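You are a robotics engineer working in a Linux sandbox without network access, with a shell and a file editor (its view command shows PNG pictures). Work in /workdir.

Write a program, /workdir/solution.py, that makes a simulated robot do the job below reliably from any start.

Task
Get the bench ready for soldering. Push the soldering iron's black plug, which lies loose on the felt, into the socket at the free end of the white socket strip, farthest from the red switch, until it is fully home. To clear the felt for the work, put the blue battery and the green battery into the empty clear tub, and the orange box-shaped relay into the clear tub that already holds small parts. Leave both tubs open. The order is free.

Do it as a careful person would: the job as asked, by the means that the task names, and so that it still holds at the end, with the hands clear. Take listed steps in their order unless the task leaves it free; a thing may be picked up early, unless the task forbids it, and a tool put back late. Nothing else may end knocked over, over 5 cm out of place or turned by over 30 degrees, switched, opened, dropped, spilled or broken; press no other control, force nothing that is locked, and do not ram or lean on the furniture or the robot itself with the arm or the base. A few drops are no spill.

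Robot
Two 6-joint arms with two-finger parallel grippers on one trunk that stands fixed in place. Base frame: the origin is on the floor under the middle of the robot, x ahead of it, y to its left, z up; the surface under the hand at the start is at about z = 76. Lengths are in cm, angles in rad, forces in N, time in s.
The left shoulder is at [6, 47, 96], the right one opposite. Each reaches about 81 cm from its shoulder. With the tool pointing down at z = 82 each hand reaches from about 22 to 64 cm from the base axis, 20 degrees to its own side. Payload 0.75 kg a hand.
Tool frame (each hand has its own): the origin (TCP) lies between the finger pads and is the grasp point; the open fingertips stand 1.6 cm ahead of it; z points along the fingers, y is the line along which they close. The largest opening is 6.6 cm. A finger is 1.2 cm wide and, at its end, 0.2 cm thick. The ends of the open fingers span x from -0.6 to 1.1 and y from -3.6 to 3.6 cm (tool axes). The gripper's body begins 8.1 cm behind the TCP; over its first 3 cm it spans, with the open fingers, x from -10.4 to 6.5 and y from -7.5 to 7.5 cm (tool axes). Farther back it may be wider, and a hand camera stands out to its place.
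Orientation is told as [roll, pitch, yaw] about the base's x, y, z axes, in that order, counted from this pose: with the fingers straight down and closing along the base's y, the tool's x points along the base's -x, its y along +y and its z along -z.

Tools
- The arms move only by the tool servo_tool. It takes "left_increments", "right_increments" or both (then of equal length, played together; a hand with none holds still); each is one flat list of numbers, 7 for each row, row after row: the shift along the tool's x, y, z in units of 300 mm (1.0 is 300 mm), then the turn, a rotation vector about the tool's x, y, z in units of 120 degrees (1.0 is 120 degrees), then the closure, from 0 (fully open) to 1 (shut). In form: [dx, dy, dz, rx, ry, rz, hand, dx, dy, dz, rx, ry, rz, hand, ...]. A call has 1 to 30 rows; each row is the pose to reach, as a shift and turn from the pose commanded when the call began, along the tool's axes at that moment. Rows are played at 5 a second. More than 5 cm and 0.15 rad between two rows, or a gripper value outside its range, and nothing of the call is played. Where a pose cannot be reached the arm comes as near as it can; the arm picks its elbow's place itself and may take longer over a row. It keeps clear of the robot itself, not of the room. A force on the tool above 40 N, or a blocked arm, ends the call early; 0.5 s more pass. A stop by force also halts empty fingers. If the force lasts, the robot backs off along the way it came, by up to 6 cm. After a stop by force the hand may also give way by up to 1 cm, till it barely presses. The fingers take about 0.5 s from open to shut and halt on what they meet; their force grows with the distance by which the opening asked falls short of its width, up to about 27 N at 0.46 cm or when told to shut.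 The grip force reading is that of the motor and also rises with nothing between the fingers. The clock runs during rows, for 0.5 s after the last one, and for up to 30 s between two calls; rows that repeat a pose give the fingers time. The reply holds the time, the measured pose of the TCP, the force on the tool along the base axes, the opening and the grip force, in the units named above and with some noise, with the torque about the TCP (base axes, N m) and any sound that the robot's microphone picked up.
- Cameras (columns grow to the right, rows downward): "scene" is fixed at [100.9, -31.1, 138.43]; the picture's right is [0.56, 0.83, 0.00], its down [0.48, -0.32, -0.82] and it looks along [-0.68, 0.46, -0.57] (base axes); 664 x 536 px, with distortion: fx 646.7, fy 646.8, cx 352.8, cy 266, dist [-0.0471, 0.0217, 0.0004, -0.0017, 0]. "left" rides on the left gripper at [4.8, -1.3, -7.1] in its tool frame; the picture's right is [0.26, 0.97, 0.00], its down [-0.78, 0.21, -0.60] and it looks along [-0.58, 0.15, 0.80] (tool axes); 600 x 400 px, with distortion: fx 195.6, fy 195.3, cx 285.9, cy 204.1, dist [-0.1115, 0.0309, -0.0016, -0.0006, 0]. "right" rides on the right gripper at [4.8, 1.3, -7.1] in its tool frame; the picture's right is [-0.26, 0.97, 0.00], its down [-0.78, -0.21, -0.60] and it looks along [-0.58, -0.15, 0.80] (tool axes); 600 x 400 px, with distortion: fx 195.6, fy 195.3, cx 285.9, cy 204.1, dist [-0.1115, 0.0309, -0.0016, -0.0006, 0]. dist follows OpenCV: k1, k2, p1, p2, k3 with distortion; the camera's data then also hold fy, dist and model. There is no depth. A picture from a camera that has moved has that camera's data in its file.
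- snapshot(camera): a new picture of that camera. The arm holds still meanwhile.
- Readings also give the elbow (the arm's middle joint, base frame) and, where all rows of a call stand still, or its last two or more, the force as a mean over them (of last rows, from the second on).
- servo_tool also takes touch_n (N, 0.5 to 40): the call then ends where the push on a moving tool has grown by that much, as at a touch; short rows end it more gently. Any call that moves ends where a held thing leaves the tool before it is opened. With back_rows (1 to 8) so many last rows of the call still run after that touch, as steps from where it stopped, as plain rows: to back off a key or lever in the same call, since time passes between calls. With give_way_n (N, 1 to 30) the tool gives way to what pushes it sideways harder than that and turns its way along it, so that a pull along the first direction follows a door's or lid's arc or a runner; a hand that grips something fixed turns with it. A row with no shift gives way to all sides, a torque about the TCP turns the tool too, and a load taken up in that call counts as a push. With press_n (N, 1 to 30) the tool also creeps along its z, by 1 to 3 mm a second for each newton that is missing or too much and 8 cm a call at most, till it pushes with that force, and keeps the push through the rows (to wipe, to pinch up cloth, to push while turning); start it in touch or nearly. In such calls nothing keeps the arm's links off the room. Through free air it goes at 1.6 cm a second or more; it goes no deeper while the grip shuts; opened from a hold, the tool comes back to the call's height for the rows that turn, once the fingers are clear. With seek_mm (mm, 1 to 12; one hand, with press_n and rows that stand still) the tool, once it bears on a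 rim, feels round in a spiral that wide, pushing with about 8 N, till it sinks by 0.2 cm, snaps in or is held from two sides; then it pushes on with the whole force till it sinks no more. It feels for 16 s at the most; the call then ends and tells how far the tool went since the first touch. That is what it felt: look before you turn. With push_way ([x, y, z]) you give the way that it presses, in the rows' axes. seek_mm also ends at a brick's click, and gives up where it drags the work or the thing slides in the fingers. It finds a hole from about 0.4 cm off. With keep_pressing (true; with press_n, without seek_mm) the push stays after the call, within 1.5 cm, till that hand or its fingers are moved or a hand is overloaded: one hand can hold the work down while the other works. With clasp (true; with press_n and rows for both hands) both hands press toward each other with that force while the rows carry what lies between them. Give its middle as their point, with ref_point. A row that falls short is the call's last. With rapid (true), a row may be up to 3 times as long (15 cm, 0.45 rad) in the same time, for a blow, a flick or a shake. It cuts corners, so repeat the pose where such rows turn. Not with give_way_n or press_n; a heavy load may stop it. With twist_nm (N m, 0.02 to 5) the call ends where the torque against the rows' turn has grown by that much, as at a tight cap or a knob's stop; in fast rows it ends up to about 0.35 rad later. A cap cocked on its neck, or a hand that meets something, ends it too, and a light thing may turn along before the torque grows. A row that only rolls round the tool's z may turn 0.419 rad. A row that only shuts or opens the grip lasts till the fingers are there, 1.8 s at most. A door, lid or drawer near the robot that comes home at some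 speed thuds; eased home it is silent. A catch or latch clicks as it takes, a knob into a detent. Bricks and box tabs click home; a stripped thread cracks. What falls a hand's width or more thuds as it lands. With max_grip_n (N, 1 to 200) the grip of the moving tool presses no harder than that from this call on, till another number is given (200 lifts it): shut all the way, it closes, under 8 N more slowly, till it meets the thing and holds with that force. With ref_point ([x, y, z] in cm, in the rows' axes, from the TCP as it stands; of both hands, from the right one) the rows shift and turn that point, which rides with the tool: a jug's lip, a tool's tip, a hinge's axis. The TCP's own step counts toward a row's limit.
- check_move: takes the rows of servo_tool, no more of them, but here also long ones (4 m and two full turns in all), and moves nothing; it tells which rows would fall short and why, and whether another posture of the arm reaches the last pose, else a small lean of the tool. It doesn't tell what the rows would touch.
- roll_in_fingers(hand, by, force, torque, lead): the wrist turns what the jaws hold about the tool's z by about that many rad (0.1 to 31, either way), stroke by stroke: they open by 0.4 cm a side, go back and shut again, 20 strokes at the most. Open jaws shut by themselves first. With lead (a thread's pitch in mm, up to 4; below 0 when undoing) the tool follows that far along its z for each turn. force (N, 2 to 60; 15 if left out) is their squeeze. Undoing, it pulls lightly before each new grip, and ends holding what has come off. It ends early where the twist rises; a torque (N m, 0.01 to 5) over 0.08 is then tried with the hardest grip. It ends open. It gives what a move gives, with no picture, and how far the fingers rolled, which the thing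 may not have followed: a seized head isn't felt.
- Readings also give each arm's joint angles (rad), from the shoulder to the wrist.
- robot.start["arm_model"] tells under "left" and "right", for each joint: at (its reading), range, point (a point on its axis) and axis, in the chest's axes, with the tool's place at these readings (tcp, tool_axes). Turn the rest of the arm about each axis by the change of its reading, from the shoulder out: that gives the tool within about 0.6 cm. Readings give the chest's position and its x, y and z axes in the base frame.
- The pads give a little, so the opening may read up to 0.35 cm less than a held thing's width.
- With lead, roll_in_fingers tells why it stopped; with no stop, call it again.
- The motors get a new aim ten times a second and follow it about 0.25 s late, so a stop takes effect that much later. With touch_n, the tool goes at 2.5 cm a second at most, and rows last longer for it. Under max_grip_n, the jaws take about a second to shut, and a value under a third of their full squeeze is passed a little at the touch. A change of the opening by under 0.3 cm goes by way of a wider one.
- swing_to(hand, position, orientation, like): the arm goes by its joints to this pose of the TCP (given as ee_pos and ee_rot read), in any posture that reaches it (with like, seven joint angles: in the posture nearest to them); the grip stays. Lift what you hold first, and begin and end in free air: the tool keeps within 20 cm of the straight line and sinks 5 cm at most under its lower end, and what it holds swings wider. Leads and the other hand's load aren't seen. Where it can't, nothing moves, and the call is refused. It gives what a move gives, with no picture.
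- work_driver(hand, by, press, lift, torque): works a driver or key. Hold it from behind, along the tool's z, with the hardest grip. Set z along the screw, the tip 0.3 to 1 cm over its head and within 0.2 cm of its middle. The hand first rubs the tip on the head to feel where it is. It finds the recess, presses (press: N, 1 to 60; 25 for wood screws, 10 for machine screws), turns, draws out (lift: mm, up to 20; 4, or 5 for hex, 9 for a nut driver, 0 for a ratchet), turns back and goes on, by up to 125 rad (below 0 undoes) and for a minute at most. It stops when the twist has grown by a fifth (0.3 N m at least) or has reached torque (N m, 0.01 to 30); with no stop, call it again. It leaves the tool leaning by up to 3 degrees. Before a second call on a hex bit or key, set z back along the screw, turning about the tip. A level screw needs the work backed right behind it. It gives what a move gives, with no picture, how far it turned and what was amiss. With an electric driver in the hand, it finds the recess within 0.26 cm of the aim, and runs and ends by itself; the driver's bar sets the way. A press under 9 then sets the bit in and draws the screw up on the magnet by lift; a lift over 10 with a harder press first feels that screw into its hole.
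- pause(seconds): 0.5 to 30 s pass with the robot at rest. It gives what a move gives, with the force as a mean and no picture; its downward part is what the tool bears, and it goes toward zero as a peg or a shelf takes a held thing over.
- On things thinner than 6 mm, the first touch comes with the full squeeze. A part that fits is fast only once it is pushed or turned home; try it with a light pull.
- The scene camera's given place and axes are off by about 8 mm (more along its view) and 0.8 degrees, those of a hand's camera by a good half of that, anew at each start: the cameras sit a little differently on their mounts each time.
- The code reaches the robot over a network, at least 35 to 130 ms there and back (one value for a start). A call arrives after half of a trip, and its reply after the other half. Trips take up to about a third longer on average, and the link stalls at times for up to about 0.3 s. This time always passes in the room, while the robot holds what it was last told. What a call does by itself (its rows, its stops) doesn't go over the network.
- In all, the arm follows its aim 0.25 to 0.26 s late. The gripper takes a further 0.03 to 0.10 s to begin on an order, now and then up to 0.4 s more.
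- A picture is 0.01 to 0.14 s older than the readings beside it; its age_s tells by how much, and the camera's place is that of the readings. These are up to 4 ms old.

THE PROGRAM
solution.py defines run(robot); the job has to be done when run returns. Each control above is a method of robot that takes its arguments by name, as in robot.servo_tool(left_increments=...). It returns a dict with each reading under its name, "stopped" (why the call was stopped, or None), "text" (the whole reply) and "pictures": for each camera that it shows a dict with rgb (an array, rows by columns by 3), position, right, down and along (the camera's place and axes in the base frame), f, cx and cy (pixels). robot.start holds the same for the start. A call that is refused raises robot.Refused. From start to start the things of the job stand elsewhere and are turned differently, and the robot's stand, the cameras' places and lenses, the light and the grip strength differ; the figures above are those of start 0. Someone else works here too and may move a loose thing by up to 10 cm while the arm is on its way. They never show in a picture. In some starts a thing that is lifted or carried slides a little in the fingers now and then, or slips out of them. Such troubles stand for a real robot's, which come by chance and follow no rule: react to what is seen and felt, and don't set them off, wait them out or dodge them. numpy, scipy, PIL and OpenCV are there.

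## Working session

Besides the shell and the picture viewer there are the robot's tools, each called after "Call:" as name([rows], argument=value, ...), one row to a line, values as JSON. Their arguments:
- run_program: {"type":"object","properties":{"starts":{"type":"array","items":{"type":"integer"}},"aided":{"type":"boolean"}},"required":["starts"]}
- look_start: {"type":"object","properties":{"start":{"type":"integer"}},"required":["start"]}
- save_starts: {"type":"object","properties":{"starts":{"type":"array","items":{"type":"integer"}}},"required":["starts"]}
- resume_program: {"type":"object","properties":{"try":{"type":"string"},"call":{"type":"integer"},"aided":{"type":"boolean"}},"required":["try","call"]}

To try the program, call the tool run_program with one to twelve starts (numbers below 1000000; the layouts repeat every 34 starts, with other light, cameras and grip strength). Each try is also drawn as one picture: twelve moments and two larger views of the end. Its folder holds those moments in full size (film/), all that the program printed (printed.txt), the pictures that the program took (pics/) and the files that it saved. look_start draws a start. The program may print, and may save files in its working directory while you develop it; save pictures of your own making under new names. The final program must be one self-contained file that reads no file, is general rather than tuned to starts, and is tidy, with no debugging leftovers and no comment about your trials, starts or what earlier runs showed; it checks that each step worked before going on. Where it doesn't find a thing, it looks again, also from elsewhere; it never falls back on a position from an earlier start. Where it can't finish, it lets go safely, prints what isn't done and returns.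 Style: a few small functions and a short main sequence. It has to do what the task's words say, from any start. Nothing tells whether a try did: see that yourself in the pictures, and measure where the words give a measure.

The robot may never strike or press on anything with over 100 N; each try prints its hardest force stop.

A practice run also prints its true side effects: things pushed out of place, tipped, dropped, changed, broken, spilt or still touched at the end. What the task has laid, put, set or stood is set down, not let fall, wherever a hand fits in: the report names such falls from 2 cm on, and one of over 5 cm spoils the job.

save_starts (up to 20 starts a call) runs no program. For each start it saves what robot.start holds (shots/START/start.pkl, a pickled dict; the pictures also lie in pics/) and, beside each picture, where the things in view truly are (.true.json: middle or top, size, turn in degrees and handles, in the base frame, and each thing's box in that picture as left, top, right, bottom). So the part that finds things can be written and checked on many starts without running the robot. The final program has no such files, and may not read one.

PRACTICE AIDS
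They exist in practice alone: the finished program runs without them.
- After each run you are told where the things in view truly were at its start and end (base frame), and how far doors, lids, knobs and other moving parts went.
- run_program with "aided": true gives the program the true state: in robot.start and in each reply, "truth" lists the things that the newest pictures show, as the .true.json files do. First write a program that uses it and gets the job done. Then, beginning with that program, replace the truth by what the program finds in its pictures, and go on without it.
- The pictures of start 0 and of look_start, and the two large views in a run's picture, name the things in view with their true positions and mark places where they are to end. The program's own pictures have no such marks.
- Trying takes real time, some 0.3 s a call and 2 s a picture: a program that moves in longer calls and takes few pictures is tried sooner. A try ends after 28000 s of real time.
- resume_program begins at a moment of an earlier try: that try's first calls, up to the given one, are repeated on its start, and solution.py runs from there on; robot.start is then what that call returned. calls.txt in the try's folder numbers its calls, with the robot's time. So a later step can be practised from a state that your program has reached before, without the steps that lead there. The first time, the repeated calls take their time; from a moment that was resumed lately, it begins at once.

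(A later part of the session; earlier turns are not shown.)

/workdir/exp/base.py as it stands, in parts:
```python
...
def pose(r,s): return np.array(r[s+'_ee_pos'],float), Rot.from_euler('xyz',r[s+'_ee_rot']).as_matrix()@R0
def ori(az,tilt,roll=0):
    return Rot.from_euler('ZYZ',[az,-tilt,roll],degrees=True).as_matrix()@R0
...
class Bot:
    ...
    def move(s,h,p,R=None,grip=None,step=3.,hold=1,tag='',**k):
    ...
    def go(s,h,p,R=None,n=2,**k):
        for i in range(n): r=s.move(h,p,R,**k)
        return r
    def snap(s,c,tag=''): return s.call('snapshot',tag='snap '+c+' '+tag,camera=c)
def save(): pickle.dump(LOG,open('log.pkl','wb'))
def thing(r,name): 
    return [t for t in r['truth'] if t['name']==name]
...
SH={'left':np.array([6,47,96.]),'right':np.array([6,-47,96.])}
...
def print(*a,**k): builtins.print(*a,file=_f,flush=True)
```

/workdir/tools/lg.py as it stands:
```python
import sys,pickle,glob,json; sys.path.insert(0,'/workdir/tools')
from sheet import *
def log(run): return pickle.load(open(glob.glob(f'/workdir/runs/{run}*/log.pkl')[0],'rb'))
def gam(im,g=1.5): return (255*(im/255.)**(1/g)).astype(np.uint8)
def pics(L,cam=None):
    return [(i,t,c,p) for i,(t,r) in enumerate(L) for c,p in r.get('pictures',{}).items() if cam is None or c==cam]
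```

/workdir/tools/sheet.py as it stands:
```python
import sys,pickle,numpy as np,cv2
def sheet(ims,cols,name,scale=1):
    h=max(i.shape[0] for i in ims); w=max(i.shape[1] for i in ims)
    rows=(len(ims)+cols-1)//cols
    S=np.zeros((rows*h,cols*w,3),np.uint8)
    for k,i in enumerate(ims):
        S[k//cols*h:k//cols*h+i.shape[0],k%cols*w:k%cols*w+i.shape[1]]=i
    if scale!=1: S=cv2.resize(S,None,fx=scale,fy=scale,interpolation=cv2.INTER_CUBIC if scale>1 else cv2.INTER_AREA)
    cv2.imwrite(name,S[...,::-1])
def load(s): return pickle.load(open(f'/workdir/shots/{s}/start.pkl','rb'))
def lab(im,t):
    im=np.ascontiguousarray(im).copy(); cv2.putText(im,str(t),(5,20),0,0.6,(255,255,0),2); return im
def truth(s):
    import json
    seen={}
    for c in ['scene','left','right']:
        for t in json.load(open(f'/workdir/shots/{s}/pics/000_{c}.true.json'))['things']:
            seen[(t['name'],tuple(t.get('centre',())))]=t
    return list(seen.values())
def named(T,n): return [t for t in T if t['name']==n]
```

View /workdir/view/a.png

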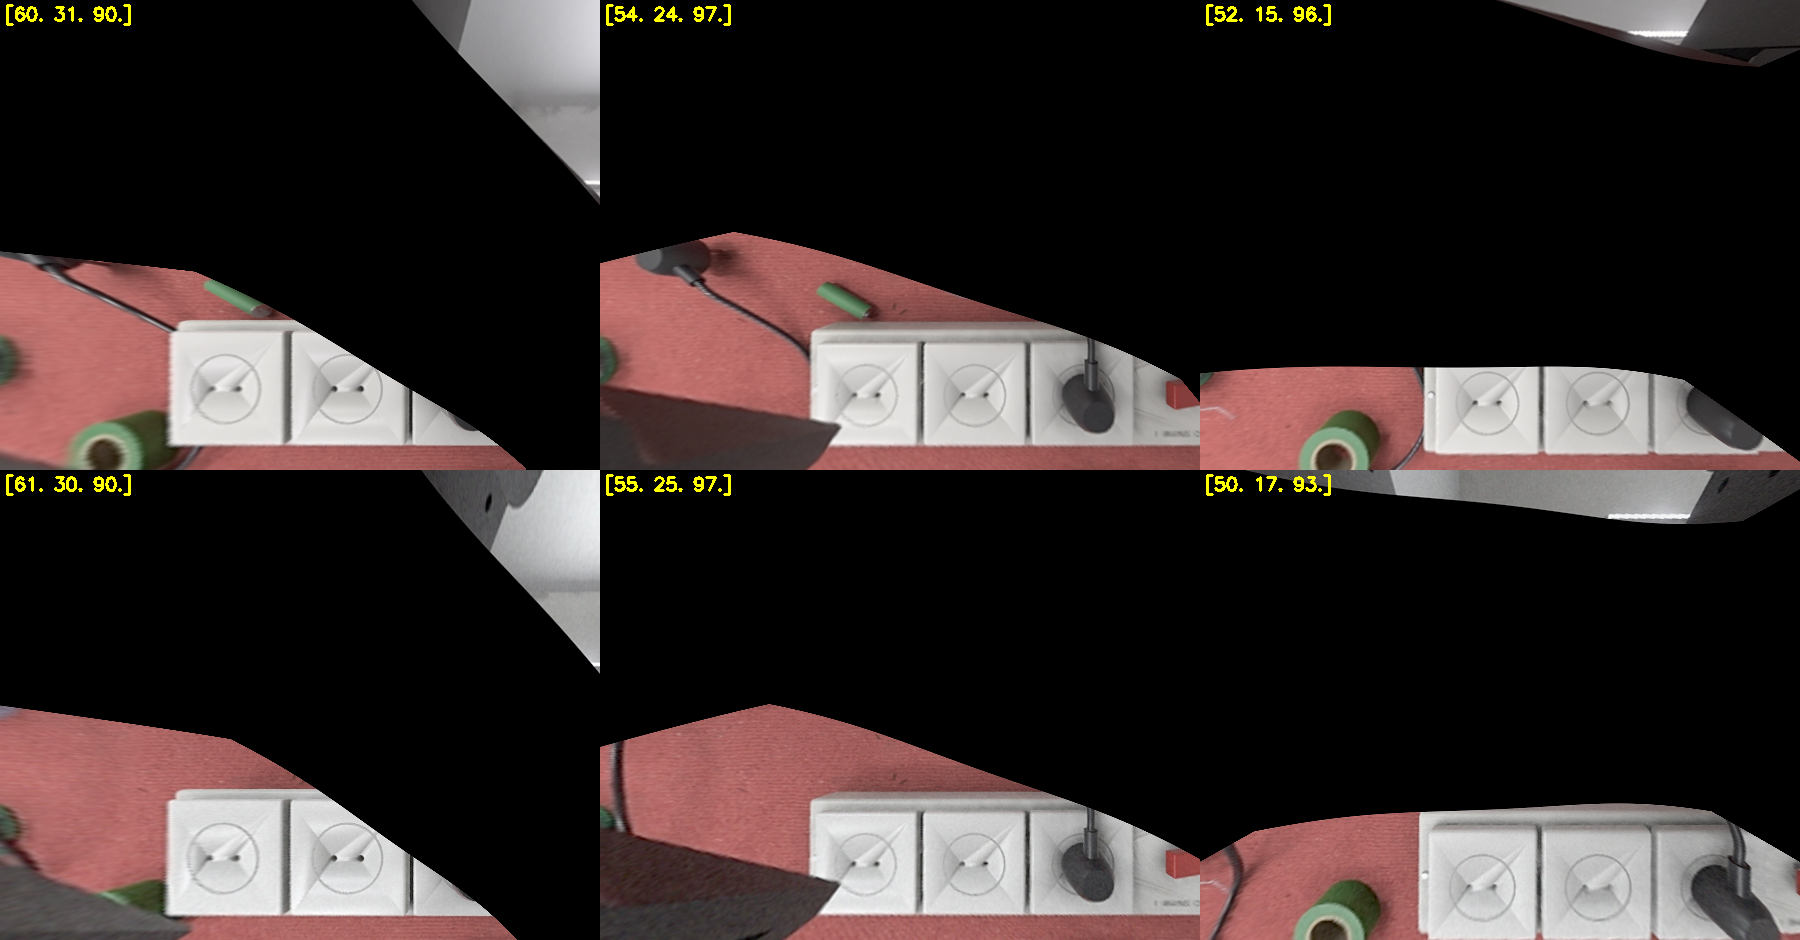

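```bash
cd /workdir; cat > exp/e7.py <<'E'
def lookat(T,d,az,lean,roll=0):
    R=ori(az,lean,roll); return np.array([T[0],T[1],76.])-d*R[:,2]-3*R[:,0],R
SURVEY=[((34,22),24,0,-5,0),((34,2),24,-20,0,0),((48,22),26,0,5,0),((48,2),24,-35,15,0),((60,28),24,0,25,0),((60,10),22,-30,30,0),
 ((45,5),14,-75,30,0),((43,8),12,-110,10,0),((42,8),14,-120,-15,0),((40,10),12,-45,-15,0),((45,8),11,-35,35,0),((45,10),13,20,35,0),((43,12),13,60,20,0),((40,12),15,70,-10,0)]
def run(robot):
    b=Bot(robot); rng=np.random.default_rng(1)
    S=np.array(thing(b.r,'socket')[0]['centre']); S[2]=80
    try:
      if b.r['left_ee_pos'][1]>40: b.go('left',[25,40,108],ori(0,0),n=1)
      b.go('right',[28,-42,106],ori(0,0),n=1)
      for h,sg in (('left',1),('right',-1)):
        for T,d,az,lean,roll in SURVEY:
            P,R=lookat((T[0],T[1]*sg-(sg<0)*8),d,az*sg,lean,roll)
            print('reach',np.linalg.norm(P-20*R[:,2]-SH[h]))
            b.go(h,P+[0,0,1],R,n=1,hold=2); b.snap(h,'survey')
        if h=='left':
          pic=robot.start['pictures'][h]; p,R=pose(robot.start,h)
          Rc=R.T@np.array([pic['right'],pic['down'],pic['along']]).T; tc=R.T@(pic['position']-p)
          poses=[]
          while len(poses)<12:
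            P=rng.uniform([42,-8,86],[68,32,102]); az=rng.uniform(-110,110); lean=rng.uniform(-5,48); roll=rng.choice([0,0,rng.uniform(-60,60)])
            R=ori(az,lean,roll)
            if np.linalg.norm(P-20*R[:,2]-SH[h])>56.5 or abs(az+30)>75: continue
            C=(np.array([S,S+[0,8.8,0]])-(P+R@tc))@(R@Rc); uv=C[:,:2]/C[:,2:]*185+[286,204]
            if C[:,2].min()<5 or np.linalg.norm(C[0])>22 or uv[:,1].min()<45 or uv[:,1].max()>145 or abs(uv[:,0]-290).max()>200: continue
            poses.append((P,az,lean,roll))
          poses.sort(key=lambda q:-q[1]-q[3])
          b.go(h,[45,15,100],ori(20,10),n=1)
          for P,az,lean,roll in poses:
            b.go(h,P+[0,0,1],ori(az,lean,roll),n=1,hold=2); b.snap(h,'cal')
          R=ori(-27,35); b.go(h,S+[0,0,9],R,n=2)
          for d,n in (((0,0,-.2),8),((.1,0,0),6),((-.1,0,0),8),((0,.1,0),6),((0,-.1,0),8),((0,0,.3),12),((0,0,-.3),12)):
            for k in range(n): b.move(h,pose(b.r,h)[0]+d,tag='step %s'%(d,))
          b.go(h,[45,25,100],ori(-25,10),n=1); b.go(h,[28,35,106],ori(0,0),n=1)
    finally: save()
E
cat exp/base.py exp/e7.py > solution.py
```

```text
(no output)
```

Call:
run_program(starts=[34,39,46], aided=true)

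```text
start 34: the program ran to its end; ended at 160 s after 146 calls; force stops 0; side effects: none; picture: runs/009_start34/film.png
truly, at the start (base frame, cm): soldering iron plug middle [47.5, 0.8, 78.2], turned -87.0 degrees; socket middle [65.0, 19.0, 79.6], turned 90.0 degrees; penlight battery middle [53.5, 12.3, 76.7], turned 114.0 degrees; lidded spare tub middle [40.9, 11.3, 78.7], turned -43.0 degrees; penlight battery middle [57.8, 18.9, 76.7], turned -49.0 degrees; orange power relay middle [49.8, -21.1, 77.0], turned -20.0 degrees; clear parts tub middle [49.0, -11.0, 78.8], turned 90.0 degrees; small yellow transformer middle [46.4, -10.2, 77.0], turned 55.0 degrees; dark green capacitor middle [47.1, -8.5, 77.0], turned 90.0 degrees; blue relay middle [49.1, -11.1, 78.3], turned -128.0 degrees; pale yellow disc capacitor middle [48.5, -8.9, 77.6], turned 109.0 degrees; black capacitor middle [47.3, -13.3, 77.0], turned -145.0 degrees; dark purple capacitor middle [48.1, -10.8, 77.0], turned 140.0 degrees; long black capacitor middle [49.9, -11.5, 77.0], turned 142.0 degrees; red film capacitor middle [50.1, -8.1, 76.7], turned 160.0 degrees; eight-pin chip middle [51.1, -9.1, 76.6], turned 140.0 degrees
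truly, at the end (base frame, cm): soldering iron plug middle [47.5, 0.8, 78.2], turned -87.0 degrees; socket middle [65.0, 19.0, 79.6], turned 90.0 degrees; penlight battery middle [53.5, 12.3, 76.7], turned 114.0 degrees; lidded spare tub middle [40.9, 11.3, 78.7], turned -43.0 degrees; penlight battery middle [57.8, 18.9, 76.7], turned -49.0 degrees; orange power relay middle [49.8, -21.1, 77.0], turned -20.0 degrees; clear parts tub middle [49.0, -11.0, 78.8], turned 90.0 degrees; black capacitor middle [47.3, -13.3, 77.0], turned -145.0 degrees; black transistor middle [49.0, -13.8, 76.6], turned 140.0 degrees; grey box fuse middle [50.1, -14.0, 76.6], turned 70.0 degrees; blue relay middle [49.1, -11.1, 78.3], turned -128.0 degrees; small yellow transformer middle [46.4, -10.2, 77.0], turned 55.0 degrees; dark purple capacitor middle [48.1, -10.8, 77.0], turned 140.0 degrees; small yellow capacitor middle [51.1, -12.9, 76.6], turned 97.0 degrees; long black capacitor middle [49.9, -11.5, 77.0], turned 142.0 degrees; small black capacitor middle [50.9, -11.8, 76.9], turned 86.0 degrees
truly, parts that move: fume fan vanes turns from 0 (shut) to 180 (open) degrees: -0 at the start, -0 to -0 on the way, -0 at the end; bench mains switch turns from -12 (shut) to 12 (open) degrees: -12 at the start, -12 to -12 on the way, -12 at the end; fume fan speed dial turns from 0 (shut) to 120 (open) degrees: 0 at the start, 0 to 0 on the way, 0 at the end; multimeter dial turns from 0 (shut) to 180 (open) degrees: 0 at the start, 0 to 0 on the way, 0 at the end; third right parts cabinet drawer slides from 0 (shut) to 125 (open) mm: 0 at the start, 0 to 0 on the way, 0 at the end; bottom right parts cabinet drawer slides from 0 (shut) to 125 (open) mm: 0 at the start, 0 to 0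 on the way, 0 at the end; tweezers leg turns from 0 (shut) to 5 (open) degrees: -0 at the start, -0 to -0 on the way, -0 at the end

start 39: the program ran to its end; ended at 162 s after 146 calls; force stops 0; side effects: none; picture: runs/009_start39/film.png
truly, at the start (base frame, cm): soldering iron plug middle [57.8, 7.0, 78.1], turned 124.0 degrees; socket middle [65.0, 19.0, 79.6], turned 90.0 degrees; penlight battery middle [47.1, 2.6, 76.7], turned -167.0 degrees; lidded spare tub middle [38.9, 21.2, 78.7], turned -12.0 degrees; penlight battery middle [51.2, 14.1, 76.7], turned 83.0 degrees; orange power relay middle [33.6, -23.3, 77.0], turned 54.0 degrees; clear parts tub middle [49.0, -11.0, 78.8], turned 90.0 degrees; small yellow transformer middle [46.4, -10.2, 77.0], turned 55.0 degrees; dark green capacitor middle [47.1, -8.5, 77.0], turned 90.0 degrees; blue relay middle [49.1, -11.1, 78.3], turned -128.0 degrees; black capacitor middle [47.3, -13.3, 77.0], turned -145.0 degrees; pale yellow disc capacitor middle [48.5, -8.9, 77.6], turned 109.0 degrees; dark purple capacitor middle [48.1, -10.8, 77.0], turned 140.0 degrees; dark grey inductor middle [48.7, -8.8, 76.9], turned 90.0 degrees; black transistor middle [49.0, -13.8, 76.6], turned 140.0 degrees; long black capacitor middle [49.9, -11.5, 77.0], turned 142.0 degrees
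truly, at the end (base frame, cm): soldering iron plug middle [57.8, 7.0, 78.1], turned 124.0 degrees; socket middle [65.0, 19.0, 79.6], turned 90.0 degrees; penlight battery middle [47.1, 2.6, 76.7], turned -167.0 degrees; lidded spare tub middle [38.9, 21.2, 78.7], turned -12.0 degrees; penlight battery middle [51.2, 14.1, 76.7], turned 83.0 degrees; orange power relay middle [33.6, -23.3, 77.0], turned 54.0 degrees; clear parts tub middle [49.0, -11.0, 78.8], turned 90.0 degrees; black capacitor middle [47.3, -13.3, 77.0], turned -145.0 degrees; black transistor middle [49.0, -13.8, 76.6], turned 140.0 degrees; grey box fuse middle [50.1, -14.0, 76.6], turned 70.0 degrees; blue relay middle [49.1, -11.1, 78.3], turned -128.0 degrees; small yellow transformer middle [46.4, -10.2, 77.0], turned 55.0 degrees; dark purple capacitor middle [48.1, -10.8, 77.0], turned 140.0 degrees; small yellow capacitor middle [51.1, -12.9, 76.6], turned 97.0 degrees; black flux brush middle [56.9, -22.8, 76.4], turned 93.0 degrees; long black capacitor middle [49.9, -11.5, 77.0], turned 142.0 degrees
truly, parts that move: fume fan vanes turns from 0 (shut) to 180 (open) degrees: -0 at the start, -0 to -0 on the way, -0 at the end; bench mains switch turns from -12 (shut) to 12 (open) degrees: -12 at the start, -12 to -12 on the way, -12 at the end; fume fan speed dial turns from 0 (shut) to 120 (open) degrees: 0 at the start, 0 to 0 on the way, 0 at the end; multimeter dial turns from 0 (shut) to 180 (open) degrees: 0 at the start, 0 to 0 on the way, 0 at the end; second right parts cabinet drawer slides from 0 (shut) to 125 (open) mm: 0 at the start, 0 to 0 on the way, 0 at the end; third right parts cabinet drawer slides from 0 (shut) to 125 (open) mm: 0 at the start, 0 to 0 on the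 way, 0 at the end; bottom right parts cabinet drawer slides from 0 (shut) to 125 (open) mm: 0 at the start, 0 to 0 on the way, 0 at the end; tweezers leg turns from 0 (shut) to 5 (open) degrees: -0 at the start, -0 to -0 on the way, -0 at the end

start 46: the program ran to its end; ended at 161 s after 146 calls; force stops 0; side effects: none; picture: runs/009_start46/film.png
truly, at the start (base frame, cm): soldering iron plug middle [47.1, 0.8, 78.1], turned 74.0 degrees; socket middle [65.0, 19.0, 79.6], turned 90.0 degrees; penlight battery middle [39.3, -1.8, 76.7], turned -69.0 degrees; lidded spare tub middle [35.4, 12.7, 78.7], turned 37.0 degrees; penlight battery middle [52.1, 24.0, 76.7], turned 83.0 degrees; orange power relay middle [47.6, -21.8, 77.0], turned 26.0 degrees; clear parts tub middle [49.0, -11.0, 78.8], turned 90.0 degrees; small yellow transformer middle [46.4, -10.1, 77.0], turned 55.0 degrees; dark green capacitor middle [47.1, -8.5, 77.0], turned 90.0 degrees; blue relay middle [49.1, -11.1, 78.3], turned -128.0 degrees; pale yellow disc capacitor middle [48.5, -8.9, 77.6], turned 109.0 degrees; black capacitor middle [47.3, -13.3, 77.0], turned -145.0 degrees; dark purple capacitor middle [48.1, -10.8, 77.0], turned 140.0 degrees; dark grey inductor middle [48.7, -8.8, 76.9], turned 90.0 degrees; long black capacitor middle [49.9, -11.5, 77.0], turned 142.0 degrees; red film capacitor middle [50.1, -8.1, 76.7], turned 160.0 degrees
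truly, at the end (base frame, cm): soldering iron plug middle [47.1, 0.8, 78.1], turned 74.0 degrees; socket middle [65.0, 19.0, 79.6], turned 90.0 degrees; penlight battery middle [39.3, -1.8, 76.7], turned -69.0 degrees; lidded spare tub middle [35.4, 12.7, 78.7], turned 37.0 degrees; penlight battery middle [52.1, 24.0, 76.7], turned 83.0 degrees; orange power relay middle [47.6, -21.8, 77.0], turned 26.0 degrees; clear parts tub middle [49.0, -11.0, 78.8], turned 90.0 degrees; black capacitor middle [47.3, -13.3, 77.0], turned -145.0 degrees; black transistor middle [49.0, -13.8, 76.6], turned 140.0 degrees; grey box fuse middle [50.2, -14.0, 76.6], turned 70.0 degrees; blue relay middle [49.1, -11.1, 78.3], turned -128.0 degrees; small yellow transformer middle [46.4, -10.1, 77.0], turned 55.0 degrees; dark purple capacitor middle [48.1, -10.8, 77.0], turned 140.0 degrees; small yellow capacitor middle [51.1, -12.8, 76.6], turned 97.0 degrees; long black capacitor middle [49.9, -11.5, 77.0], turned 142.0 degrees; black flux brush middle [56.9, -22.8, 76.4], turned 93.0 degrees
truly, parts that move: fume fan vanes turns from 0 (shut) to 180 (open) degrees: -0 at the start, -0 to -0 on the way, -0 at the end; bench mains switch turns from -12 (shut) to 12 (open) degrees: -12 at the start, -12 to -12 on the way, -12 at the end; fume fan speed dial turns from 0 (shut) to 120 (open) degrees: 0 at the start, 0 to 0 on the way, 0 at the end; multimeter dial turns from 0 (shut) to 180 (open) degrees: 0 at the start, 0 to 0 on the way, 0 at the end; second right parts cabinet drawer slides from 0 (shut) to 125 (open) mm: 0 at the start, 0 to 0 on the way, 0 at the end; third right parts cabinet drawer slides from 0 (shut) to 125 (open) mm: 0 at the start, 0 to 0 on the way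, 0 at the end; bottom right parts cabinet drawer slides from 0 (shut) to 125 (open) mm: 0 at the start, 0 to 0 on the way, 0 at the end; tweezers leg turns from 0 (shut) to 5 (open) degrees: -0 at the start, -0 to -0 on the way, -0 at the end
```

```bash
cd /workdir; python - <<'E'
import sys; sys.path.insert(0,'tools')
from lg import *; from cam import *
L=log('009_start39')
P=[p for i,t,c,p in pics(L,'left') if t.endswith('survey')]
sheet([lab(p['rgb'],k) for k,p in enumerate(P[:12])],3,'view/a.png')
np.set_printoptions(precision=2,suppress=True,linewidth=170)
prev=None;o=[]
for t,r in L:
    if 'left_ee_pos' not in r: continue
    p=np.array(r['left_ee_pos'])
    if t.startswith('step'):
        if t!=pt: print(); print(t,end=' ')
        print(p-prev,end='')
    prev=p;pt=t
E
grep -c . runs/009_start39/dbg.txt; grep reach runs/009_start39/dbg.txt | cut -c7-10 | tr '\n' ' '
```

```text
step (0, 0, -0.2) [ 0.05  0.02 -0.14][ 0.02 -0.02 -0.13][ 0.06 -0.01 -0.22][ 0.07 -0.01  0.  ][ 0.01  0.02 -0.17][ 0.03 -0.01 -0.16][-0.01  0.01 -0.23][-0.01  0.02 -0.22]
step (0.1, 0, 0) [ 0.01  0.05 -0.04][-0.02  0.02 -0.24][ 0.05  0.08 -0.19][ 0.12 -0.01  0.1 ][ 0.08 -0.01  0.02][ 0.09 -0.04 -0.07]
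step (-0.1, 0, 0) [0.02 0.   0.  ][ 0.    0.01 -0.01][ 0.    0.01 -0.03][-0.2   0.09 -0.36][-0.12  0.07 -0.3 ][-0.07  0.02 -0.13][-0.08  0.04 -0.14][-0.1  -0.01 -0.16]
step (0, 0.1, 0) [-0.15  0.03 -0.21][-0.04  0.04 -0.13][-0.01  0.    0.  ][-0.08  0.04 -0.19][-0.07  0.15 -0.18][ 0.01  0.08 -0.04]
step (0, -0.1, 0) [0.   0.02 0.  ][0.01 0.   0.03][ 0.   -0.01  0.02][0.   0.03 0.  ][ 0.03 -0.09  0.12][ 0.04 -0.14  0.22][ 0.02 -0.07  0.02][ 0.08 -0.17  0.28]
step (0, 0, 0.3) [-0.09  0.   -0.03][-0.09  0.03 -0.02][-0.01 -0.04  0.09][-0.01  0.02  0.1 ][-0.05  0.02  0.16][-0.04  0.02  0.02][ 0.08 -0.07  0.26][ 0.   -0.02  0.09][-0.09  0.06  0.18][-0.04  0.    0.2 ][-0.01 -0.01  0.32][-0.02  0.01  0.28]
step (0, 0, -0.3) [ 0.04 -0.04  0.08][ 0.11 -0.03  0.12][ 0.1  -0.04  0.07][ 0.11 -0.05  0.03][ 0.04 -0.02 -0.02][ 0.05 -0.03  0.04][-0.06  0.03 -0.19][ 0.07 -0.05  0.04][ 0.06  0.   -0.09][ 0.03 -0.07  0.03][ 0.01  0.04 -0.15][-0.03  0.   -0.15]134
48.9 60.3 54.6 58.1 47.5 50.4 46.3 54.0 58.8 62.2 40.7 49.4 54.8 47.6 45.3 54.5 51.4 52.9 44.9 46.4 42.0 48.9 52.4 56.7 35.2 42.7 48.9 43.7 
```

View /workdir/view/a.png

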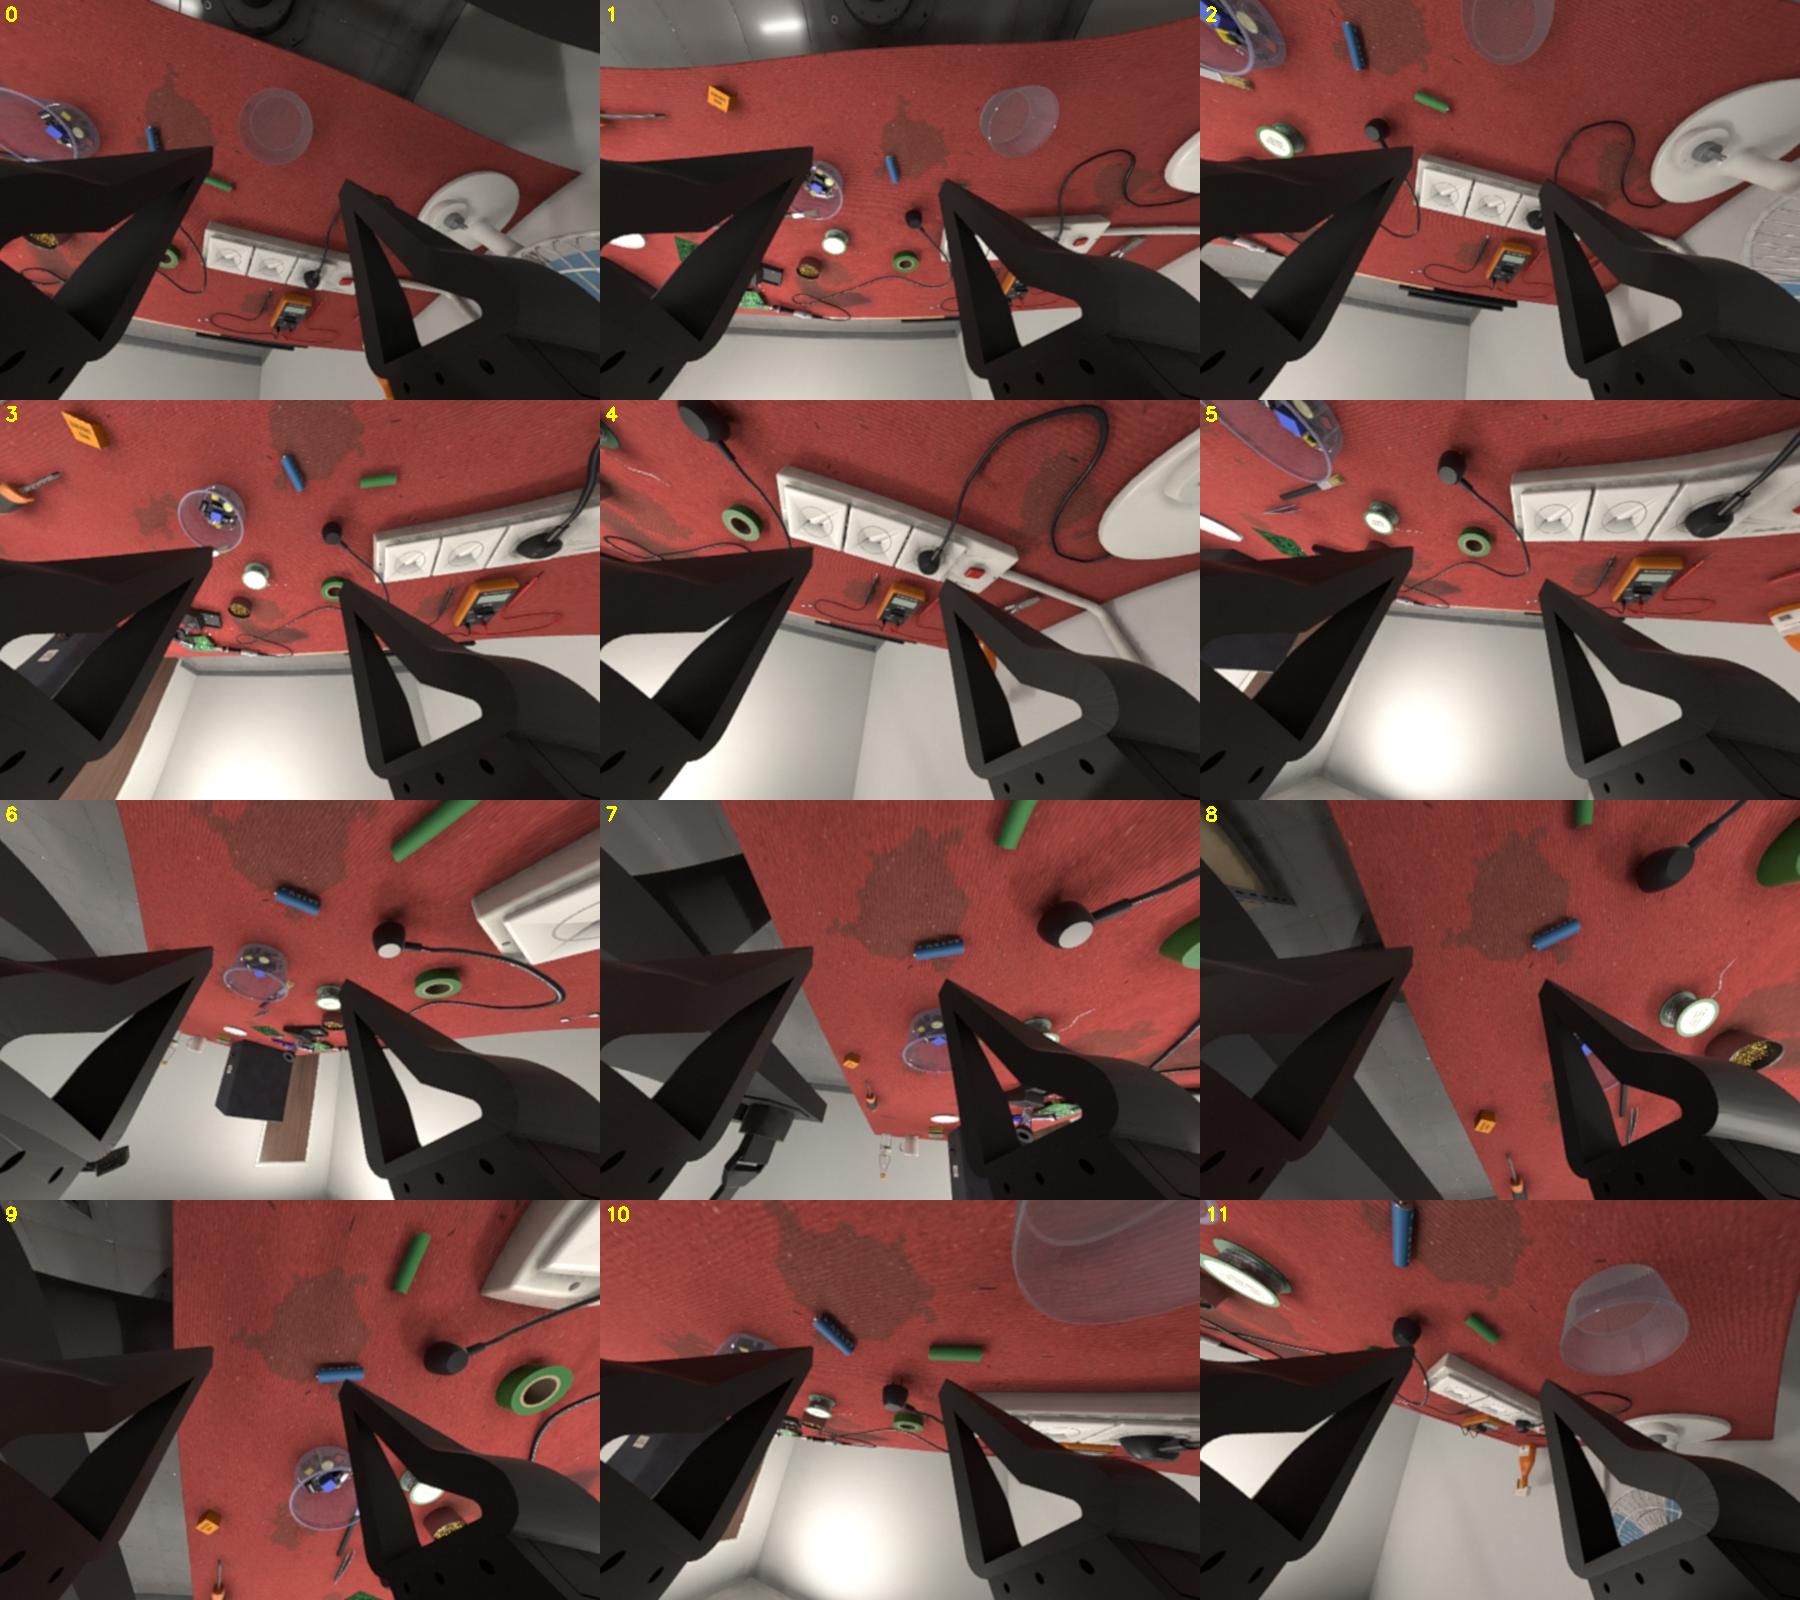

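```bash
cd /workdir; mkdir -p src; cat > src/geo.py <<'E'
import cv2
import numpy as np
from scipy import ndimage
from scipy.optimize import least_squares
from scipy.spatial.transform import Rotation

FELT = 76.0
UP = np.array([0.0, 0.0, 1.0])
FLIP = np.diag([-1.0, 1.0, -1.0])
JOINTS = [0, 1, 3, 4, 5, 6]

def frame(position=(0, 0, 0), axes=np.eye(3)):
    result = np.eye(4)
    result[:3, :3], result[:3, 3] = axes, position
    return result

def turn(vector):
    return cv2.Rodrigues(np.asarray(vector, float))[0]

def turn_of(axes):
    return Rotation.from_matrix(axes[:3, :3]).as_rotvec()

def nudge(six):
    return frame(six[:3], turn(six[3:6]))

def carry(pose, points):
    return np.asarray(points, float) @ pose[:3, :3].T + pose[:3, 3]

inv = np.linalg.inv

class Chain:
    def __init__(self, start, side):
        model = start["arm_model"][side]
        chest = frame(start["chest position"], np.array(start["chest axes"]).T)
        self.rest = np.array(model["at"])[JOINTS]
        self.limits = np.array(model["range"])[JOINTS]
        self.points = carry(chest, model["point"])[JOINTS]
        self.axes = (np.array(model["axis"]) @ chest[:3, :3].T)[JOINTS]
        self.axes /= np.linalg.norm(self.axes, axis=1, keepdims=True)
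        self.tool = chest @ frame(model["tcp"], Rotation.from_matrix(np.array(model["tool_axes"]).T).as_matrix())

    def forward(self, angles):
        pose, columns = np.eye(4), []
        for point, axis, angle in zip(self.points, self.axes, angles - self.rest):
            columns.append((carry(pose, point), pose[:3, :3] @ axis))
            rotation = turn(axis * angle)
            pose = pose @ frame(point - rotation @ point, rotation)
        pose = pose @ self.tool
        points, axes = np.array(columns).transpose(1, 0, 2)
        return pose, np.r_[np.cross(axes, pose[:3, 3] - points).T, axes.T]

    def inverse(self, goal, angles):
        for _ in range(12):
            pose, jacobian = self.forward(angles)
            miss = np.r_[goal[:3, 3] - pose[:3, 3], turn_of(goal @ inv(pose))]
            angles = angles + np.clip(np.linalg.lstsq(jacobian, miss, rcond=None)[0], -0.4, 0.4)
        return angles
E
cat > tools/fric.py <<'E'
import sys; sys.path[:0]=['/workdir/tools','/workdir/src']
from lg import *; from geo import *
import re
np.set_printoptions(precision=2,suppress=True,linewidth=170)
run=sys.argv[1]; L=log(run); h='left'; ch=Chain(L[0][1],h)
print(open(glob.glob(f'/workdir/runs/{run}*/calls.txt')[0]).read()[:1500])
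E
python tools/fric.py 009_start39
```

```text
1 3.0 s servo_tool
2 4.4 s servo_tool
3 4.4 s snapshot
4 7.0 s servo_tool
5 7.0 s snapshot
6 9.8 s servo_tool
7 9.8 s snapshot
8 12.2 s servo_tool
9 12.3 s snapshot
10 15.1 s servo_tool
11 15.2 s snapshot
12 17.2 s servo_tool
13 17.2 s snapshot
14 19.6 s servo_tool
15 19.7 s snapshot
16 21.9 s servo_tool
17 22.0 s snapshot
18 23.8 s servo_tool
19 23.9 s snapshot
20 25.3 s servo_tool
21 25.3 s snapshot
22 28.8 s servo_tool
23 28.9 s snapshot
24 31.5 s servo_tool
25 31.5 s snapshot
26 33.9 s servo_tool
27 34.0 s snapshot
28 36.0 s servo_tool
29 36.1 s snapshot
30 38.6 s servo_tool
31 40.7 s servo_tool
32 40.8 s snapshot
33 42.6 s servo_tool
34 42.7 s snapshot
35 44.3 s servo_tool
36 44.4 s snapshot
37 46.0 s servo_tool
38 46.1 s snapshot
39 47.9 s servo_tool
40 47.9 s snapshot
41 49.5 s servo_tool
42 49.6 s snapshot
43 51.6 s servo_tool
44 51.7 s snapshot
45 53.3 s servo_tool
46 53.4 s snapshot
47 55.0 s servo_tool
48 55.0 s snapshot
49 56.4 s servo_tool
50 56.5 s snapshot
51 58.3 s servo_tool
52 58.4 s snapshot
53 60.2 s servo_tool
54 60.3 s snapshot
55 61.7 s servo_tool
56 62.6 s servo_tool
57 63.6 s servo_tool
58 64.6 s servo_tool
59 65.6 s servo_tool
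60 66.6 s servo_tool
61 67.6 s servo_tool
62 68.6 s servo_tool
63 69.6 s servo_tool
64 70.5 s servo_tool
65 71.5 s servo_tool
66 72.5 s servo_tool
67 73.5 s servo_tool
68 74.5 s servo_tool
69 75.6 s servo_tool
70 76.5 s servo_tool
71 77.5 s servo_tool
72 78.5 s servo_tool
73 79.5 s servo_tool
74 80.5 s servo_tool
75 81.5 s serv
```

```bash
cd /workdir; cat > tools/fric.py <<'E'
import sys,os; sys.path[:0]=['/workdir/tools','/workdir/src']
from lg import *; from geo import *
np.set_printoptions(precision=2,suppress=True,linewidth=170)
os.chdir('/tmp')
def data(run,h='left'):
    L=log(run); ch=Chain(L[0][1],h)
    class Fake:
        start=L[0][1]; i=0; A=[]
        def __getattr__(s,n):
            def f(**k): s.i+=1; s.A.append((k,L[s.i][1],L[s.i][0])); return L[s.i][1]
            return f
    g={}; exec(open('/workdir/exp/base.py').read()+open('/workdir/exp/e7.py').read(),g); g['save']=lambda:0
    F=Fake(); g['run'](F)
    cmd=frame(*g['pose'](L[0][1],h)); q0=np.array(L[0][1][h+'_joint angles'])[JOINTS]; out=[]
    for k,r,t in F.A:
        if h+'_increments' not in k: continue
        x=np.array(k[h+'_increments'][-7:]); cmd=cmd@nudge(np.r_[x[:3]*30,x[3:6]*np.radians(120)])
        q=np.array(r[h+'_joint angles'])[JOINTS]; m=frame(*g['pose'](r,h)); qm=ch.inverse(m,q); qc=ch.inverse(cmd,q)
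        out.append((t,qm,qc,qm-q0,np.array(r[h+'_ft_force']),m)); q0=qm
    return out
if __name__=='__main__':
    D=data(sys.argv[1])
    for t,qm,qc,dq,F,m in D[:30]: print(np.degrees(qm).round(0),'lag',np.degrees(qc-qm),np.sign(dq))
    for t,qm,qc,dq,F,m in D[30:-2]: print(t[5:].ljust(13),'lag',np.degrees(qc-qm),np.degrees(dq))
E
python tools/fric.py 009_start39
```

```text
[36. 14. 83.  3. 87. 36.] lag [-0.27  0.14 -0.67  0.01  0.61 -0.36] [-1. -1.  1.  1.  1. -1.]
[ 56.  51.  16.  -0. 112.  36.] lag [ 0.33  4.6  -8.35  0.12  4.25 -0.31] [ 1.  1. -1. -1.  1.  1.]
[32. 28. 59. -2. 91. 31.] lag [ 0.37 -1.15 -0.76 -0.32  0.18  0.09] [-1. -1.  1. -1. -1. -1.]
[49. 37. 41. -4. 85. 14.] lag [ 0.3   1.34 -1.61 -0.01  0.34 -0.41] [ 1.  1. -1. -1. -1. -1.]
[ 27.  16.  86. -12.  57.  31.] lag [ 0.35 -0.8  -0.81 -0.76  0.09  0.5 ] [-1. -1.  1. -1. -1.  1.]
[36. 22. 79. -5. 48.  9.] lag [ 0.44  1.79 -2.9   0.14  1.21 -0.51] [ 1.  1. -1.  1. -1. -1.]
[ 38.  25.  89.  26.  43. -52.] lag [ 0.41  1.37 -1.04 -0.66  0.64  0.51] [ 1.  1.  1.  1. -1. -1.]
[ 44.  39.  64.   9.  74. -68.] lag [ 0.56  1.22 -1.59 -0.23  0.48 -0.04] [ 1.  1. -1. -1.  1. -1.]
[ 59.  54.  36. -14.  97. -63.] lag [ 0.31  1.39 -2.12  0.14  0.88 -0.38] [ 1.  1. -1. -1.  1.  1.]
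[ 55.  64.  16. -11. 110. -44.] lag [-8.14  0.54 -0.96 11.06  1.28 45.8 ] [-1.  1. -1.  1.  1.  1.]
[ 49.  22. 106. -22.  21.  32.] lag [ 10.98   7.92 -13.14 -19.13  34.71  67.22] [-1. -1.  1. -1. -1.  1.]
[ 61.  31.  82. -39.  65.  98.] lag [ -2.49  24.3  -41.91  10.86  41.    29.11] [ 1.  1. -1. -1.  1.  1.]
[ 52.  41.  60. -18.  87. 114.] lag [-3.34  6.29 -8.49 11.94 13.18 45.65] [-1.  1. -1.  1.  1.  1.]
[ 36.  25.  87.  10.  67. 102.] lag [ 11.49 -11.57  18.36  -7.37 -15.56  64.64] [-1. -1.  1.  1. -1. -1.]
[43. 25. 65. -9. 84. 63.] lag [ 5.5  -5.28  9.76 -0.77  5.58 56.21] [ 1.  1. -1. -1.  1. -1.]
[ 43.  31.  85. -53.  58.  98.] lag [ 5.93 -1.97  7.81 17.82 32.35 39.51] [ 1.  1.  1. -1. -1.  1.]
[ 34.  46.  63. -43.  53.  76.] lag [  1.87 -18.22  37.26   1.71  20.24  51.56] [-1.  1. -1.  1. -1. -1.]
[ 37.  33.  80. -46.  51.  77.] lag [  7.3  -12.05  19.85   6.82  31.06  46.82] [ 1. -1.  1. -1. -1.  1.]
[ 31.  33.  67. -23.  52.  46.] lag [  5.94 -21.74  37.54 -13.37  17.17  62.15] [-1.  1. -1.  1.  1. -1.]
[ 37.  45.  64. -40.  39.  59.] lag [  1.78 -15.18  31.49 -11.8   25.85  55.3 ] [ 1.  1. -1. -1. -1.  1.]
[ 37.  30.  86. -45.  29.  60.] lag [  9.55 -11.02  18.07  -8.01  38.01  53.58] [ 1. -1.  1. -1. -1.  1.]
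[19. 28. 82. -5. 37. 11.] lag [ 16.25 -33.89  47.27 -38.12  17.51  89.24] [-1. -1. -1.  1.  1. -1.]
[ 24.  29.  84. -11.  31.  10.] lag [ 14.11 -23.45  40.91 -37.14  18.91  89.27] [ 1.  1.  1. -1. -1. -1.]
[ 26.  32.  83.   9.  25. -13.] lag [ 11.99 -21.75  39.22 -68.13  14.05 113.9 ] [ 1.  1. -1.  1. -1. -1.]
[ 24.  36.  69.   9.  47. -18.] lag [  7.49 -30.06  51.12 -42.8   -8.6   87.17] [-1.  1. -1. -1.  1. -1.]
[ 19.  34.  86. -14.  17.  -8.] lag [ 15.77 -29.8   49.17 -52.46  30.49 105.53] [-1. -1.  1. -1. -1.  1.]
[ 29.  38.  71.  -1.  39. -12.] lag [  6.37 -22.8   42.12 -41.93   3.65  86.49] [ 1.  1. -1.  1.  1. -1.]
[25. 44. 62.  2. 39. -3.] lag [  3.66 -29.36  54.38 -50.73  -1.59  92.85] [-1.  1. -1.  1.  1.  1.]
[25. 44. 62.  2. 40. -3.] lag [  3.61 -29.85  55.41 -50.76  -2.5   92.96] [-1.  1. -1.  1.  1.  1.]
[25. 44. 62.  2. 40. -3.] lag [  3.64 -29.84  55.73 -51.14  -2.82  93.36] [-1.  1. -1.  1.  1.  1.]
(0, 0, -0.2)  lag [  3.63 -29.73  55.85 -51.49  -2.93  93.7 ] [ 0.01  0.15 -0.02 -0.02 -0.13  0.12]
(0, 0, -0.2)  lag [  3.65 -29.75  56.04 -51.88  -2.97  94.19] [-0.02  0.28 -0.09  0.02 -0.19 -0.04]
(0, 0, -0.2)  lag [  3.68 -29.46  55.96 -52.36  -2.7   94.73] [-0.03 -0.02  0.18  0.11 -0.5  -0.07]
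(0, 0, -0.2)  lag [  3.7  -29.29  55.85 -52.72  -2.59  95.15] [-0.01  0.09  0.2  -0.02 -0.34  0.05]
(0, 0, -0.2)  lag [  3.7  -29.21  55.97 -53.11  -2.65  95.64] [-0.    0.18 -0.03  0.01 -0.16 -0.02]
(0, 0, -0.2)  lag [  3.7  -29.01  55.69 -53.47  -2.32  96.06] [ 0.01  0.07  0.37 -0.03 -0.56  0.06]
(0, 0, -0.2)  lag [  3.71 -28.92  55.72 -53.88  -2.41  96.57] [-0.01  0.17  0.06  0.01 -0.12 -0.03]
(0.1, 0, 0)   lag [  3.61 -28.89  55.6  -53.93  -2.42  96.52] [-0.05  0.    0.08  0.05 -0.08 -0.09]
(0.1, 0, 0)   lag [  3.46 -29.07  55.52 -53.93  -2.43  96.39] [-0.01  0.2   0.03  0.   -0.06 -0.01]
(0.1, 0, 0)   lag [  3.4  -29.26  55.57 -54.01  -2.5   96.4 ] [-0.1   0.22 -0.09  0.09 -0.02 -0.15]
(0.1, 0, 0)   lag [  3.28 -29.43  56.08 -54.02  -2.95  96.29] [-0.04  0.19 -0.56  0.02  0.37 -0.04]
(0.1, 0, 0)   lag [  3.15 -29.56  56.39 -54.02  -3.21  96.18] [-0.03  0.16 -0.35  0.01  0.19 -0.03]
(0.1, 0, 0)   lag [  2.99 -29.82  56.73 -54.01  -3.4   96.02] [-0.    0.28 -0.39 -0.    0.11  0.  ]
(-0.1, 0, 0)  lag [  3.16 -29.89  56.86 -54.03  -3.36  96.18] [-0.01  0.04 -0.08  0.01  0.04 -0.01]
(-0.1, 0, 0)  lag [  3.33 -29.91  56.88 -54.05  -3.26  96.35] [-0.01 -0.    0.03  0.01 -0.02 -0.02]
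(-0.1, 0, 0)  lag [  3.49 -29.95  56.88 -54.07  -3.13  96.51] [-0.01  0.01  0.04  0.01 -0.05 -0.02]
(-0.1, 0, 0)  lag [  3.62 -29.9   56.21 -53.94  -2.74  96.44] [ 0.03 -0.07  0.72 -0.13 -0.31  0.21]
(-0.1, 0, 0)  lag [  3.83 -30.01  55.95 -54.17  -2.63  96.82] [-0.05  0.09  0.3   0.22 -0.04 -0.23]
(-0.1, 0, 0)  lag [  3.98 -30.03  55.76 -54.17  -2.44  96.95] [ 0.01 -0.01  0.23 -0.01 -0.11  0.01]
(-0.1, 0, 0)  lag [  4.13 -30.04  55.56 -54.12  -2.31  96.99] [ 0.01 -0.01  0.24 -0.07 -0.06  0.1 ]
(-0.1, 0, 0)  lag [  4.23 -30.05  55.3  -54.08  -2.05  97.06] [ 0.06 -0.02  0.31 -0.05 -0.18  0.08]
(0, 0.1, 0)   lag [  4.16 -30.13  55.08 -54.14  -1.96  97.11] [ 0.04 -0.06  0.44 -0.04 -0.16  0.06]
(0, 0.1, 0)   lag [  4.14 -30.28  55.09 -54.21  -1.86  97.14] [-0.01  0.01  0.22 -0.04 -0.18  0.07]
(0, 0.1, 0)   lag [  4.13 -30.4   55.28 -54.43  -1.92  97.45] [-0.02 -0.02  0.03  0.12 -0.01 -0.21]
(0, 0.1, 0)   lag [  4.13 -30.61  55.34 -54.65  -1.99  97.76] [-0.02  0.07  0.17  0.12 -0.   -0.21]
(0, 0.1, 0)   lag [  4.22 -30.64  55.02 -54.87  -1.68  98.07] [-0.11 -0.11  0.55  0.12 -0.38 -0.2 ]
(0, 0.1, 0)   lag [  4.27 -30.76  55.12 -55.06  -1.65  98.3 ] [-0.08 -0.02  0.12  0.08 -0.1  -0.14]
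(0, -0.1, 0)  lag [  4.29 -30.6   54.86 -54.85  -1.56  98.02] [ 0.   -0.02  0.04 -0.11 -0.02  0.18]
(0, -0.1, 0)  lag [  4.33 -30.45  54.68 -54.74  -1.54  97.92] [-0.   -0.   -0.05  0.    0.06 -0.  ]
(0, -0.1, 0)  lag [  4.34 -30.31  54.48 -54.63  -1.51  97.8 ] [ 0.01 -0.01 -0.03 -0.01  0.03  0.02]
(0, -0.1, 0)  lag [  4.38 -30.11  54.12 -54.44  -1.3   97.54] [-0.01 -0.06  0.13 -0.09 -0.14  0.16]
(0, -0.1, 0)  lag [  4.34 -29.97  54.08 -54.27  -1.3   97.32] [ 0.07 -0.01 -0.18 -0.07  0.07  0.12]
(0, -0.1, 0)  lag [  4.26 -29.78  54.13 -54.13  -1.39  97.14] [ 0.1  -0.05 -0.29 -0.04  0.16  0.08]
(0, -0.1, 0)  lag [  4.21 -29.73  54.11 -53.84  -1.43  96.72] [ 0.08  0.09 -0.21 -0.19  0.11  0.32]
(0, -0.1, 0)  lag [  4.11 -29.52  54.19 -53.63  -1.38  96.43] [ 0.13 -0.07 -0.3  -0.1   0.02  0.19]
(0, 0, 0.3)   lag [  4.07 -29.94  54.16 -52.99  -1.47  95.63] [ 0.04  0.01 -0.1  -0.07  0.43  0.1 ]
(0, 0, 0.3)   lag [  4.11 -30.29  54.   -52.61  -1.45  95.11] [-0.03 -0.05  0.02  0.19  0.32 -0.17]
(0, 0, 0.3)   lag [  4.08 -30.72  54.18 -51.99  -1.55  94.33] [ 0.04  0.04 -0.32 -0.07  0.45  0.1 ]
(0, 0, 0.3)   lag [  4.1  -31.12  54.34 -51.42  -1.72  93.65] [-0.01  0.   -0.29 -0.02  0.52  0.01]
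(0, 0, 0.3)   lag [  4.08 -31.35  54.29 -50.69  -1.78  92.75] [ 0.04 -0.16 -0.09 -0.2   0.41  0.24]
(0, 0, 0.3)   lag [  4.13 -31.74  54.28 -50.31  -1.78  92.29] [-0.03  0.01 -0.14  0.14  0.37 -0.18]
(0, 0, 0.3)   lag [  4.11 -32.11  54.57 -49.77  -1.76  91.59] [ 0.03 -0.02 -0.44 -0.04  0.35  0.06]
(0, 0, 0.3)   lag [  4.11 -32.44  54.5  -49.24  -1.53  90.93] [ 0.02 -0.05 -0.09 -0.02  0.14  0.04]
(0, 0, 0.3)   lag [  4.12 -32.62  54.46 -48.62  -1.81  90.19] [ 0.01 -0.19 -0.13 -0.13  0.66  0.11]
(0, 0, 0.3)   lag [  4.15 -32.87  54.51 -48.25  -1.95  89.73] [-0.01 -0.13 -0.22  0.12  0.52 -0.14]
(0, 0, 0.3)   lag [  4.17 -32.93  54.37 -47.82  -1.79  89.2 ] [ 0.   -0.3  -0.03  0.04  0.22 -0.07]
(0, 0, 0.3)   lag [  4.19 -33.05  54.29 -47.34  -1.74  88.6 ] [-0.   -0.24 -0.1  -0.01  0.34  0.02]
(0, 0, -0.3)  lag [  4.15 -32.7   54.6  -47.79  -2.13  89.16] [ 0.02  0.01 -0.13 -0.01  0.01  0.03]
(0, 0, -0.3)  lag [  4.16 -32.29  54.78 -48.31  -2.17  89.81] [-0.02 -0.04 -0.01  0.05 -0.35 -0.06]
(0, 0, -0.3)  lag [  4.15 -31.96  55.07 -48.82  -2.34  90.45] [-0.01  0.04 -0.12  0.03 -0.21 -0.03]
(0, 0, -0.3)  lag [  4.1  -31.56  55.05 -49.16  -2.03  90.93] [ 0.04 -0.03  0.18 -0.16 -0.68  0.15]
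(0, 0, -0.3)  lag [  4.09 -31.21  55.15 -49.68  -2.14  91.58] [-0.    0.02  0.06  0.02 -0.26 -0.01]
(0, 0, -0.3)  lag [  4.07 -30.79  55.19 -50.15  -2.15  92.14] [ 0.02 -0.05  0.12 -0.04 -0.36  0.09]
(0, 0, -0.3)  lag [  4.06 -30.38  54.92 -50.7   -2.11  92.82] [-0.   -0.03  0.43  0.02 -0.4  -0.02]
(0, 0, -0.3)  lag [  4.05 -29.98  54.99 -51.31  -2.05  93.6 ] [ 0.   -0.01  0.08  0.08 -0.41 -0.11]
(0, 0, -0.3)  lag [  4.07 -29.63  54.92 -51.85  -1.86  94.25] [-0.02  0.04  0.22 -0.   -0.55  0.03]
(0, 0, -0.3)  lag [  4.01 -29.19  54.93 -52.39  -1.82  94.88] [ 0.05 -0.04  0.13 -0.02 -0.38  0.06]
(0, 0, -0.3)  lag [  4.06 -28.83  54.79 -53.02  -1.73  95.68] [-0.04  0.03  0.29  0.06 -0.43 -0.09]
(0, 0, -0.3)  lag [  4.03 -28.45  54.63 -53.54  -1.7   96.29] [ 0.03  0.02  0.29 -0.06 -0.37  0.11]
```

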